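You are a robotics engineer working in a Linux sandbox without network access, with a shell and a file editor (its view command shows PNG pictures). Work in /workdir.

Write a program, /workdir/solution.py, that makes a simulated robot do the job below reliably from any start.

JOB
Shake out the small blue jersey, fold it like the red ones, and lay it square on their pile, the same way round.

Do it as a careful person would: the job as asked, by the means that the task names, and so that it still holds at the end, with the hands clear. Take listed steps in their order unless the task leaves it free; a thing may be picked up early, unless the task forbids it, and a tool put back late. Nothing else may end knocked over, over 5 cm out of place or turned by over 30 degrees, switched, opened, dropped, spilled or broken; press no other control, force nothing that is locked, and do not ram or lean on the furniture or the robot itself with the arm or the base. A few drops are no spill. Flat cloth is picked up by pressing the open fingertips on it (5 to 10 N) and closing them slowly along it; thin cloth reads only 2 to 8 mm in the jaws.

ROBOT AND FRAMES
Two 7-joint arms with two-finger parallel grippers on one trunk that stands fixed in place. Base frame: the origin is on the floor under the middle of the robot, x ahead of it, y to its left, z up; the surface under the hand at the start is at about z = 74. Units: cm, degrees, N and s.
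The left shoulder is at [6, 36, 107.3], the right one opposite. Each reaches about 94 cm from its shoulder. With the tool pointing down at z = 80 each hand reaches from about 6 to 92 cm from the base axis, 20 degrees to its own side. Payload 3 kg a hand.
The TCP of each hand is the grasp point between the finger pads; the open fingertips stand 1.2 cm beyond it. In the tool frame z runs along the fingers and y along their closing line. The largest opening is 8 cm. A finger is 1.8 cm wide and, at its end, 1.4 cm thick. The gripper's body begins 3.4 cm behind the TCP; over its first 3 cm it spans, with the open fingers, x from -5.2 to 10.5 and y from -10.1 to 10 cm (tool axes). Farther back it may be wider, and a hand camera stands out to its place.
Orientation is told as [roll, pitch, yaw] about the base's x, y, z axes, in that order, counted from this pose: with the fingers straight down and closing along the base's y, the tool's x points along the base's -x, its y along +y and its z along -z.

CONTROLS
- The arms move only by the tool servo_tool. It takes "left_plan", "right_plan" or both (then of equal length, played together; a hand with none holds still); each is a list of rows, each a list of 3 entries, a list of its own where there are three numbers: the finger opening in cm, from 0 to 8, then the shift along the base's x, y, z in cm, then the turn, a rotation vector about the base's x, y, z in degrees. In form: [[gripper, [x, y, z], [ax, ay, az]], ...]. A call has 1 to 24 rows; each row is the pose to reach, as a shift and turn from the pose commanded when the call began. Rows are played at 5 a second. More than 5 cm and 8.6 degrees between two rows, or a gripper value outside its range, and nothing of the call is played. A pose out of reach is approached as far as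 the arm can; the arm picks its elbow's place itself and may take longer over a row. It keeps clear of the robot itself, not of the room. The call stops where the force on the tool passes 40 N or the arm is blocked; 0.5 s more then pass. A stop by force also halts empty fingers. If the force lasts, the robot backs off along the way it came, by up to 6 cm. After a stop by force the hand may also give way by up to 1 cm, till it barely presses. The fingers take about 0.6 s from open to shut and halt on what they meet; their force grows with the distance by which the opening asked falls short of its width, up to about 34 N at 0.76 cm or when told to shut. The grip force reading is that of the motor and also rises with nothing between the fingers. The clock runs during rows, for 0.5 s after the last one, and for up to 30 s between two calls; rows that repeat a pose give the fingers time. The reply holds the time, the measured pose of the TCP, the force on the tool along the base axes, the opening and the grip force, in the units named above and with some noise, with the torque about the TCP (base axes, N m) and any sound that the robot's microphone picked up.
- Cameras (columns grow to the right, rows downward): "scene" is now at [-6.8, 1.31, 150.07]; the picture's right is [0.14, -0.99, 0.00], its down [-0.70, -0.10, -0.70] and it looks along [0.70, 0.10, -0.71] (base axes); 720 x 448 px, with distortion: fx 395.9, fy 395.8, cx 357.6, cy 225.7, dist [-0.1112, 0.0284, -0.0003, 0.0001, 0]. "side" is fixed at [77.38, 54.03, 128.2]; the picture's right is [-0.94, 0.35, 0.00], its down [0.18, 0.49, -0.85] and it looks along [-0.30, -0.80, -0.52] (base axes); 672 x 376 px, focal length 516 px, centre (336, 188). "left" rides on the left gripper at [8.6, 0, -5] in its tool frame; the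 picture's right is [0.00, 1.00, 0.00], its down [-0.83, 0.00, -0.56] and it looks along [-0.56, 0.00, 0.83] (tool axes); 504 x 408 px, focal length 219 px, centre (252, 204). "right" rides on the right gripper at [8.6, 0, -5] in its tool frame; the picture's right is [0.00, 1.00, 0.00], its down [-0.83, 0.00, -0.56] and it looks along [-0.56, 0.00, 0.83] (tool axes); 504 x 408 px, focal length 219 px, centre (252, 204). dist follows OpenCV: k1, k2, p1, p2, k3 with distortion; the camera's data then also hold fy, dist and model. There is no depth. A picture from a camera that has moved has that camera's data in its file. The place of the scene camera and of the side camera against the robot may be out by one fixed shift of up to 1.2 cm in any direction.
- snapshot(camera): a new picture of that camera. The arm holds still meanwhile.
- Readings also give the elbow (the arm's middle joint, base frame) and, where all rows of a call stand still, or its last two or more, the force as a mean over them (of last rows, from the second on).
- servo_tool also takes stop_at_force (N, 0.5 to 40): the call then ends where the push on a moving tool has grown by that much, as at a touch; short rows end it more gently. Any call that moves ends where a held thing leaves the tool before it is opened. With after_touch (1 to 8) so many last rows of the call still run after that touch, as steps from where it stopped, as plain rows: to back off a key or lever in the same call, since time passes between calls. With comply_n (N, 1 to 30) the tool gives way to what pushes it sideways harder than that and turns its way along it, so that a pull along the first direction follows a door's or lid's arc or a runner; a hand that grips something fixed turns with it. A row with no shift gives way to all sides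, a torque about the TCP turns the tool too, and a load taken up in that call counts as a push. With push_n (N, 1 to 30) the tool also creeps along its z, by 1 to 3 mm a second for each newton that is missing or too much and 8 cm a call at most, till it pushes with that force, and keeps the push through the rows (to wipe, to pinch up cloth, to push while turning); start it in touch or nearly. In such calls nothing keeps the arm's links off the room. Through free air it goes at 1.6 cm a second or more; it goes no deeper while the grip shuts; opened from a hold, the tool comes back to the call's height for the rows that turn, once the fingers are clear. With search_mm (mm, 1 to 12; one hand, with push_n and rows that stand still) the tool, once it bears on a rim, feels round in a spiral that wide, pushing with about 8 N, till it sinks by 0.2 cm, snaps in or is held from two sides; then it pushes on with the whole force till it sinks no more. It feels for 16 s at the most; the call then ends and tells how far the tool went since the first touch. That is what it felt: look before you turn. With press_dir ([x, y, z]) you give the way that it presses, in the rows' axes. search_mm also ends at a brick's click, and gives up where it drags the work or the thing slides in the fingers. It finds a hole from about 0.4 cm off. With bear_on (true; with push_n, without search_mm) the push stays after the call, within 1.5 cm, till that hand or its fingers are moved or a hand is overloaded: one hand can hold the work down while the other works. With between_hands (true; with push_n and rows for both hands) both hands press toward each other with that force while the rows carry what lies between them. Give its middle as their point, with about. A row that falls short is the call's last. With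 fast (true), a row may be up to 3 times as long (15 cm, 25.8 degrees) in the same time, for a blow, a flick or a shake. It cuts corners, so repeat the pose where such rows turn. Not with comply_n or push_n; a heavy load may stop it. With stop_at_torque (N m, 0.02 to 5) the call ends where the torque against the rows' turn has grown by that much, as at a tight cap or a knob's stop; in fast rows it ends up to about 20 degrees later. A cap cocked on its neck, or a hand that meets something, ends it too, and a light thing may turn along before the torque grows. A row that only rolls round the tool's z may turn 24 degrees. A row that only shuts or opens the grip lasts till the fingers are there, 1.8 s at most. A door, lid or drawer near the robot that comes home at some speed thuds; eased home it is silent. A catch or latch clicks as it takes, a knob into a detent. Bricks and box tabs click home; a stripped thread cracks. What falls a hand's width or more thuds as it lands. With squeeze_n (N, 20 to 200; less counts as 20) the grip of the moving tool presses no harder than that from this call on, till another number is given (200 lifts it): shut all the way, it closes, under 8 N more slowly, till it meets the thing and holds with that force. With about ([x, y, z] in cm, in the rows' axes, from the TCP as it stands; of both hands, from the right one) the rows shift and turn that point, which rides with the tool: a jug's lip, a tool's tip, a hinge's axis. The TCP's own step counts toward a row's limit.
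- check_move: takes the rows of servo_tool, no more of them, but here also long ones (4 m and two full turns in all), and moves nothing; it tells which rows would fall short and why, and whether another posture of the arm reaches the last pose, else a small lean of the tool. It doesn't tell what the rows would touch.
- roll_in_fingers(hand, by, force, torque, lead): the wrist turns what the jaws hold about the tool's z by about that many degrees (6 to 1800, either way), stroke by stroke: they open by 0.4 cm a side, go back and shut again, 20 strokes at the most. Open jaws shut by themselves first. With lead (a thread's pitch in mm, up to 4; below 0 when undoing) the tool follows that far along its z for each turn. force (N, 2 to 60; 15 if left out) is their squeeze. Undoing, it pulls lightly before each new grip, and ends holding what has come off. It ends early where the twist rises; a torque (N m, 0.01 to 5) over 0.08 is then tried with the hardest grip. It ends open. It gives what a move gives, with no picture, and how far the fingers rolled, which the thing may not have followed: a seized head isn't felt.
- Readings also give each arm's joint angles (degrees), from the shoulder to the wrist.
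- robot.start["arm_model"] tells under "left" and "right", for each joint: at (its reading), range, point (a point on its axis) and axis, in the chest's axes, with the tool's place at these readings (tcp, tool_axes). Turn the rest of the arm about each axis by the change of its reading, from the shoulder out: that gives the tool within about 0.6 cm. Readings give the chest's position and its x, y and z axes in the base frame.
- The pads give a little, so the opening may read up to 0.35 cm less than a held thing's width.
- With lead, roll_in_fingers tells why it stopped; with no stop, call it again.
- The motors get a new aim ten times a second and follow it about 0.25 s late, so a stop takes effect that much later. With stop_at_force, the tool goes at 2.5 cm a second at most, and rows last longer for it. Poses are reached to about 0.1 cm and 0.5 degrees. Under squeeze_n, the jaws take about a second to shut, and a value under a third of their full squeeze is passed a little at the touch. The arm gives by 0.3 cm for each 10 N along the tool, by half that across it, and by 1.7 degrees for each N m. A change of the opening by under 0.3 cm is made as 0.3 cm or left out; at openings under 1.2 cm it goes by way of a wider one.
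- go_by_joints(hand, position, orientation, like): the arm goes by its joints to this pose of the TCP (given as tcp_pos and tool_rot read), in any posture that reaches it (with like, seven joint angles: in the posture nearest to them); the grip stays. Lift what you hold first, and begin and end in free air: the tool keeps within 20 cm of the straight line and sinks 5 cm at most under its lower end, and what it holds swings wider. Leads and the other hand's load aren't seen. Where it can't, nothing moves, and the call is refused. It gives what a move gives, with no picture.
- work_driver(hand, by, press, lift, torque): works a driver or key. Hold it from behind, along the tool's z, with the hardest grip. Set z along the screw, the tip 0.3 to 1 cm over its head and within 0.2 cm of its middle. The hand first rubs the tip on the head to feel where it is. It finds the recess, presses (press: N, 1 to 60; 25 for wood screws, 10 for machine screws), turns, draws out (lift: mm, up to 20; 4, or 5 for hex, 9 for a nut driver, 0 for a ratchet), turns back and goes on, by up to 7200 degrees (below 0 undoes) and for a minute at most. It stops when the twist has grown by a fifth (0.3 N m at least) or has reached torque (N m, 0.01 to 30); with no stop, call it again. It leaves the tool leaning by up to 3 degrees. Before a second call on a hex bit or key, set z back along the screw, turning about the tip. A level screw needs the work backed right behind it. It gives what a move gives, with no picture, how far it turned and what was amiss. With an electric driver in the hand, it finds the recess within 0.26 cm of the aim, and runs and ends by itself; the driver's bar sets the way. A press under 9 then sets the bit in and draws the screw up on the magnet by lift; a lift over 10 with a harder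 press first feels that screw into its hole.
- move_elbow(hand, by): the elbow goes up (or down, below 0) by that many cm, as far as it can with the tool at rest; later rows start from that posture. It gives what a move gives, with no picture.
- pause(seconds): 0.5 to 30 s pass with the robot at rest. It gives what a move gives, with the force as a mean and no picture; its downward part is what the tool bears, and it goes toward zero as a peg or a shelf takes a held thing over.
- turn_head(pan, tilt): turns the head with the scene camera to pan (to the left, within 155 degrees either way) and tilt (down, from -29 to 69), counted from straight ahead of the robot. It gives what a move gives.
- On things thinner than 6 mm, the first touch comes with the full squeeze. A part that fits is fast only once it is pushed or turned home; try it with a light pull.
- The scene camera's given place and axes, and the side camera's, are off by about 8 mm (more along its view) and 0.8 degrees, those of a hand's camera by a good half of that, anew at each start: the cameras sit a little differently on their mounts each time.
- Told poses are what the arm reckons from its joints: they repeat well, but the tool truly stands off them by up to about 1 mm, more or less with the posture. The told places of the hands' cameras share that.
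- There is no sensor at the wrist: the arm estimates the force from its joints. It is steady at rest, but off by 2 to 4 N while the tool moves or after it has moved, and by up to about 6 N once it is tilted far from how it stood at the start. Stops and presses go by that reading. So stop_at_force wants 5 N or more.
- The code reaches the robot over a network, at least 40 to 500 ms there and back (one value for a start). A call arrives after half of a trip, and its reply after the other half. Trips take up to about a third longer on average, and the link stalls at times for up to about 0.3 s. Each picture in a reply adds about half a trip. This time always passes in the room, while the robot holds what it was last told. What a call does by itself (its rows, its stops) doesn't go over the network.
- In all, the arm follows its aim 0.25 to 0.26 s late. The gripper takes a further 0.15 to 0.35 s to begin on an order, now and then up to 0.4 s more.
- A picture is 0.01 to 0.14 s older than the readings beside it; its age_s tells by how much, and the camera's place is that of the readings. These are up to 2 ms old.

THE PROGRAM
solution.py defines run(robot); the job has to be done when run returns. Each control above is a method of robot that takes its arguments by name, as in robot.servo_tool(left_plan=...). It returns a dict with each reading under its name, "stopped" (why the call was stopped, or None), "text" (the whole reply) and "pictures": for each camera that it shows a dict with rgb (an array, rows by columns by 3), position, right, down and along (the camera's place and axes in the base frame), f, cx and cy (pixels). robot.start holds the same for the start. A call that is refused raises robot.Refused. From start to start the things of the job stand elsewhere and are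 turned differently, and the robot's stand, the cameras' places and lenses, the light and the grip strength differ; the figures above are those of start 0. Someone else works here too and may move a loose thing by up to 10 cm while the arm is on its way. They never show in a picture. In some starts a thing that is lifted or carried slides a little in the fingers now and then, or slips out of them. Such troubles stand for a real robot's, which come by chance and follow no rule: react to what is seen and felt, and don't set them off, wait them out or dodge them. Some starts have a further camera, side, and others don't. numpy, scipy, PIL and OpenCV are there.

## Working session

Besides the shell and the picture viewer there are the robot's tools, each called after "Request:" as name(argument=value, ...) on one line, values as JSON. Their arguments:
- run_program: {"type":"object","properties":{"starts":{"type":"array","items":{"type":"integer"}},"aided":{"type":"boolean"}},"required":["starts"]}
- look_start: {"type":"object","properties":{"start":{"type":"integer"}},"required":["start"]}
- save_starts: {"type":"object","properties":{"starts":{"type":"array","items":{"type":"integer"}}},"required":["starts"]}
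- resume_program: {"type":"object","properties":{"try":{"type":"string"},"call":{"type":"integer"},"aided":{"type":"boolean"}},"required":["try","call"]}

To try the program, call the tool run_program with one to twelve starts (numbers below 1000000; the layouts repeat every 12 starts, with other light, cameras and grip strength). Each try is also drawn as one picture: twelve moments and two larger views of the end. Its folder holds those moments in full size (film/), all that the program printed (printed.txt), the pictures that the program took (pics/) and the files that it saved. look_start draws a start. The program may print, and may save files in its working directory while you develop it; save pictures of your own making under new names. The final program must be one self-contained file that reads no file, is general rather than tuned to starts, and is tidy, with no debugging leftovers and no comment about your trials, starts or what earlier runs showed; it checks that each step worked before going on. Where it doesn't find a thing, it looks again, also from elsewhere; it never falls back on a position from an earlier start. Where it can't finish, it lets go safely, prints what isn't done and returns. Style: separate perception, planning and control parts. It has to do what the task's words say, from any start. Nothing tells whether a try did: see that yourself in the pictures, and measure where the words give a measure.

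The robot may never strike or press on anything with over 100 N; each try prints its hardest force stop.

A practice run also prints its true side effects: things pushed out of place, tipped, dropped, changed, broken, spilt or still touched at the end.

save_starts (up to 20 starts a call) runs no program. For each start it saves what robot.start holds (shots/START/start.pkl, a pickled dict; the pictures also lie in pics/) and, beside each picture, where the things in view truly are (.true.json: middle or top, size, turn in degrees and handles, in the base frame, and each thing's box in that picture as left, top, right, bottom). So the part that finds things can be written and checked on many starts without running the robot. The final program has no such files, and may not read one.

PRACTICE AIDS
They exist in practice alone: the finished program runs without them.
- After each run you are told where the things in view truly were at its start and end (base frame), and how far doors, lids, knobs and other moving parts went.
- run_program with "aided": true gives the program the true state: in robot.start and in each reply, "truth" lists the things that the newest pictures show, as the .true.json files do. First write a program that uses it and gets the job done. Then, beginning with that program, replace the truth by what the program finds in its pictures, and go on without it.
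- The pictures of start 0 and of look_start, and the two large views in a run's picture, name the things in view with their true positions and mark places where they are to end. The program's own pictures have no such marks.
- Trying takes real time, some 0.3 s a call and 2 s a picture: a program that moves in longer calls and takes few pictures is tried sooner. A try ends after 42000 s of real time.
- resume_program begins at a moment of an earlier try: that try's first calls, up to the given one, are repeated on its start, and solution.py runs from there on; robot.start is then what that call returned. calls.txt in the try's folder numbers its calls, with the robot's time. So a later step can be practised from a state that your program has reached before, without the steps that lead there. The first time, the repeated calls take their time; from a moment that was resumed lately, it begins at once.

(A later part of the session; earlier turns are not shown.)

View /workdir/view/end028.png

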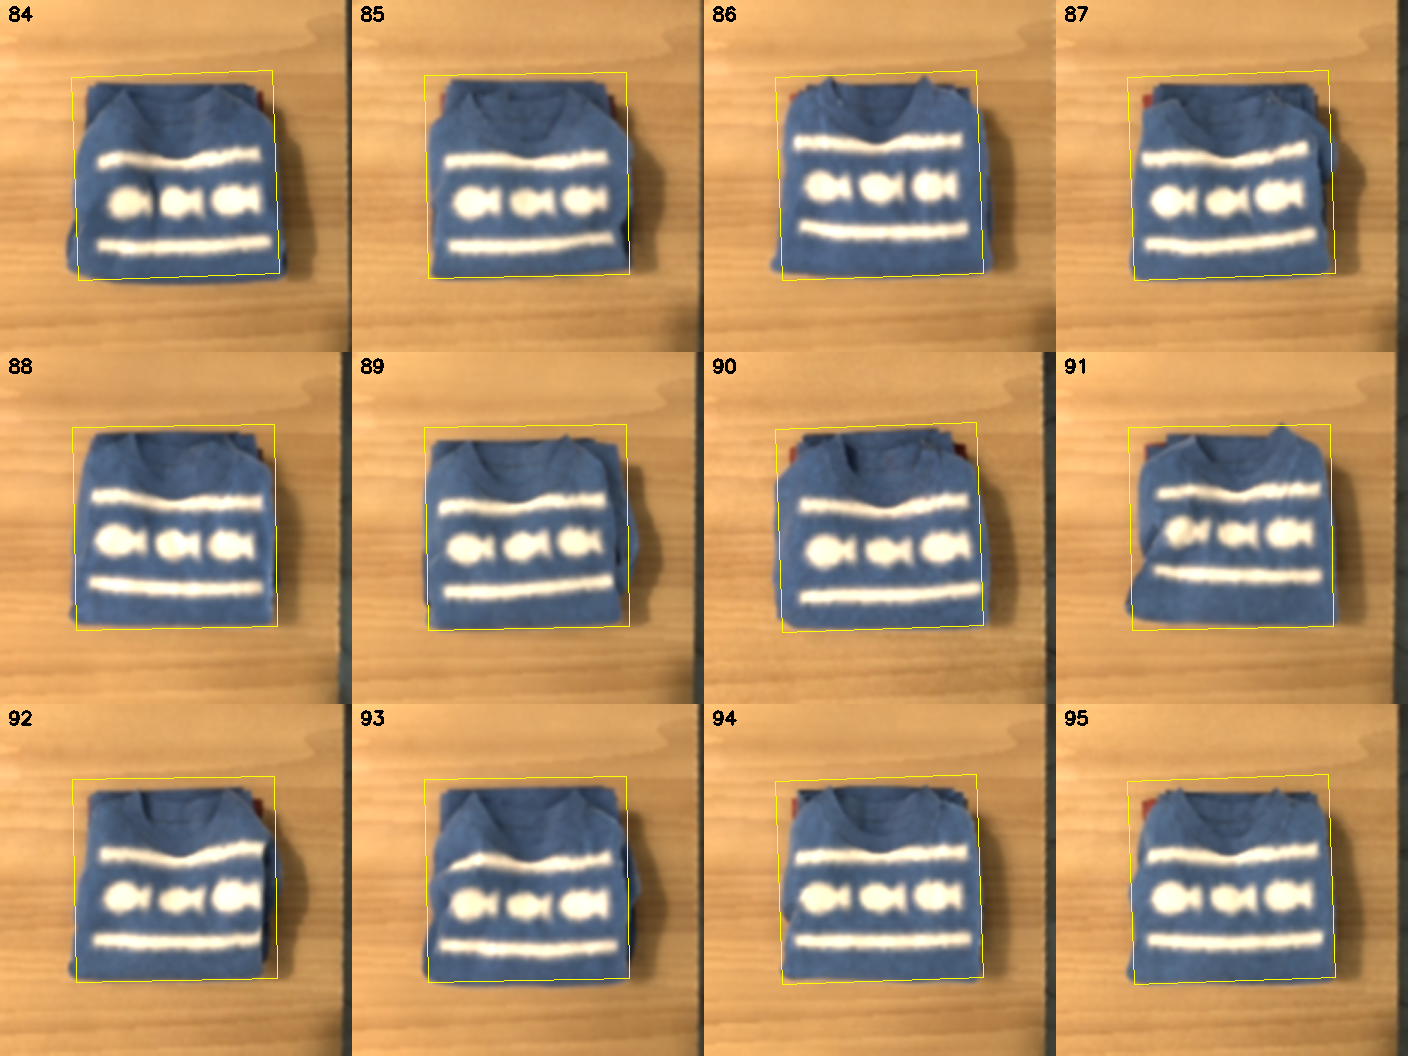

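View /workdir/view/end028_scene.png

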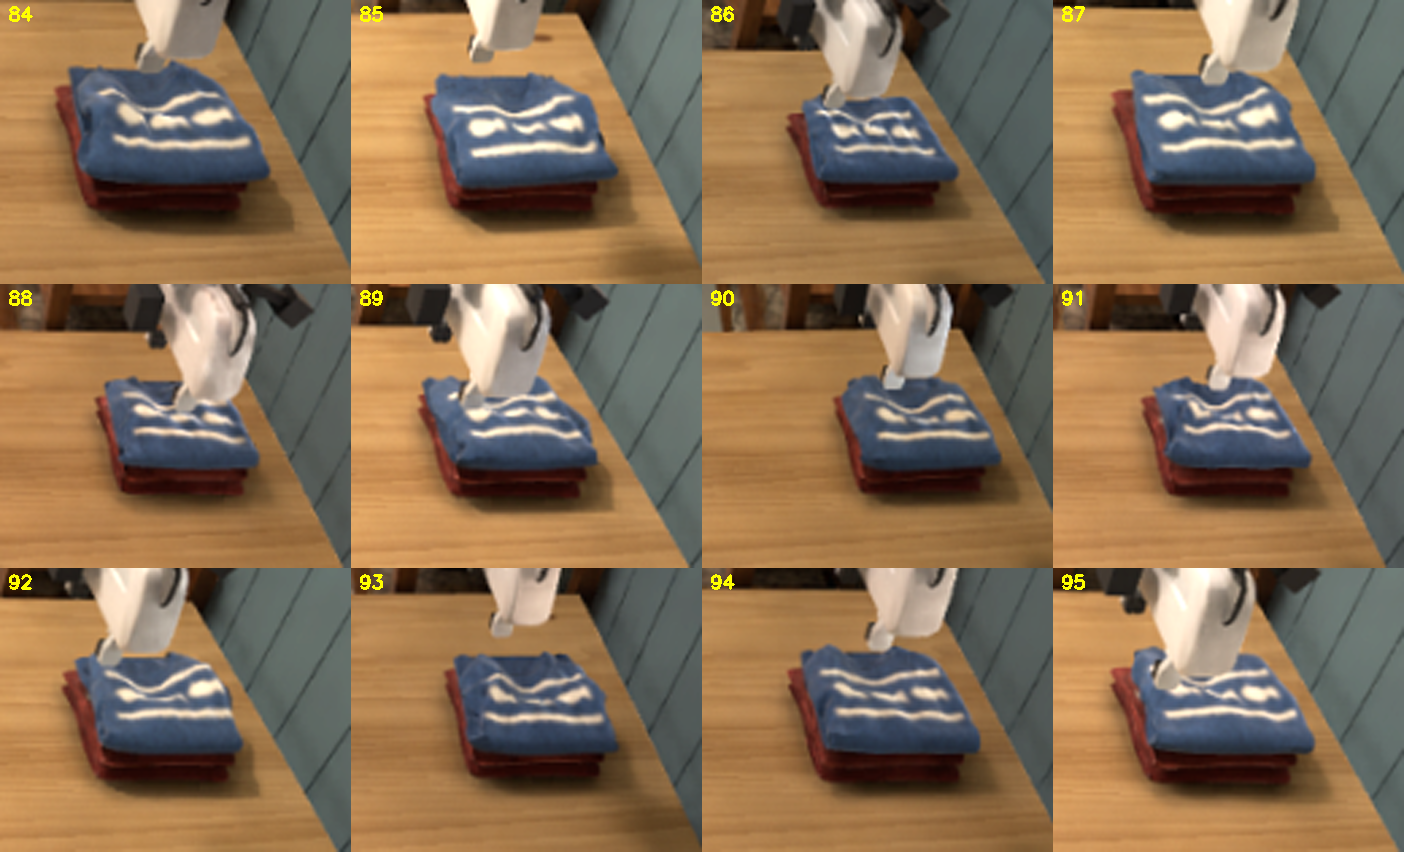

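View /workdir/runs/028_start86/film.png

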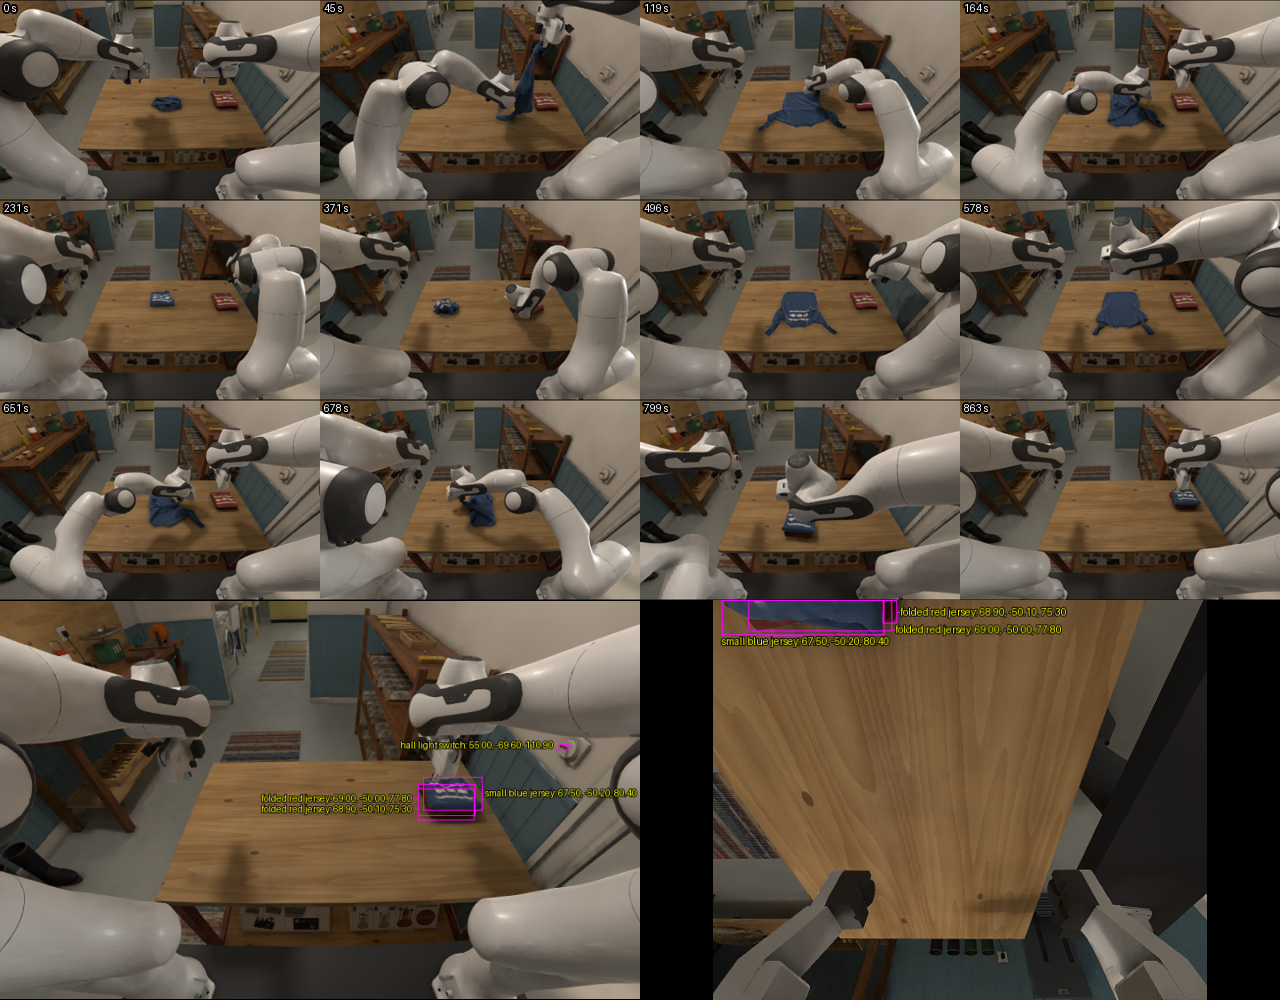

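```bash
cd /workdir; for k in $(seq 84 95); do cmp -s solution.py keep/028/$k/solution.py && echo -n "$k same: "; tr '\n' '|' < keep/028/$k/printed.txt; echo; done; grep -nE "open\(|pickle|truth|import |print\(|TODO|trial|debug" solution.py; python3 -m pyflakes solution.py 2>&1 | head; wc -l solution.py
```

```text
84 same: Done.|
85 same: Done.|
86 same: Setback: a part of the jersey sticks out.|Setback: the jersey lies on its back.|Done.|
87 same: Done.|
88 same: Done.|
89 same: Done.|
90 same: Done.|
91 same: Done.|
92 same: Done.|
93 same: Done.|
94 same: Done.|
95 same: Done.|
11:from contextlib import suppress
12:from dataclasses import dataclass, replace
14:import cv2
15:import numpy as np
16:from scipy import ndimage
17:from scipy.spatial.transform import Rotation
284:def find_print(view, mask):
290:    return len(find_print(view, mask)) * view.CELL ** 2 > 30
295:    return unit(view.xy[mask].mean(axis=0) - find_print(view, mask).mean(axis=0))
393:    motif = Box.around(find_print(view, mask))
920:                print(f"Setback: {trouble}.")
1304:        print(f"Not done: the jersey is not folded on the pile in its place, as {trouble}.")
1308:    print(f"Not quite done: {flaw}." if flaw else "Done.")
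python3.13: No module named pyflakes
1308 solution.py
```

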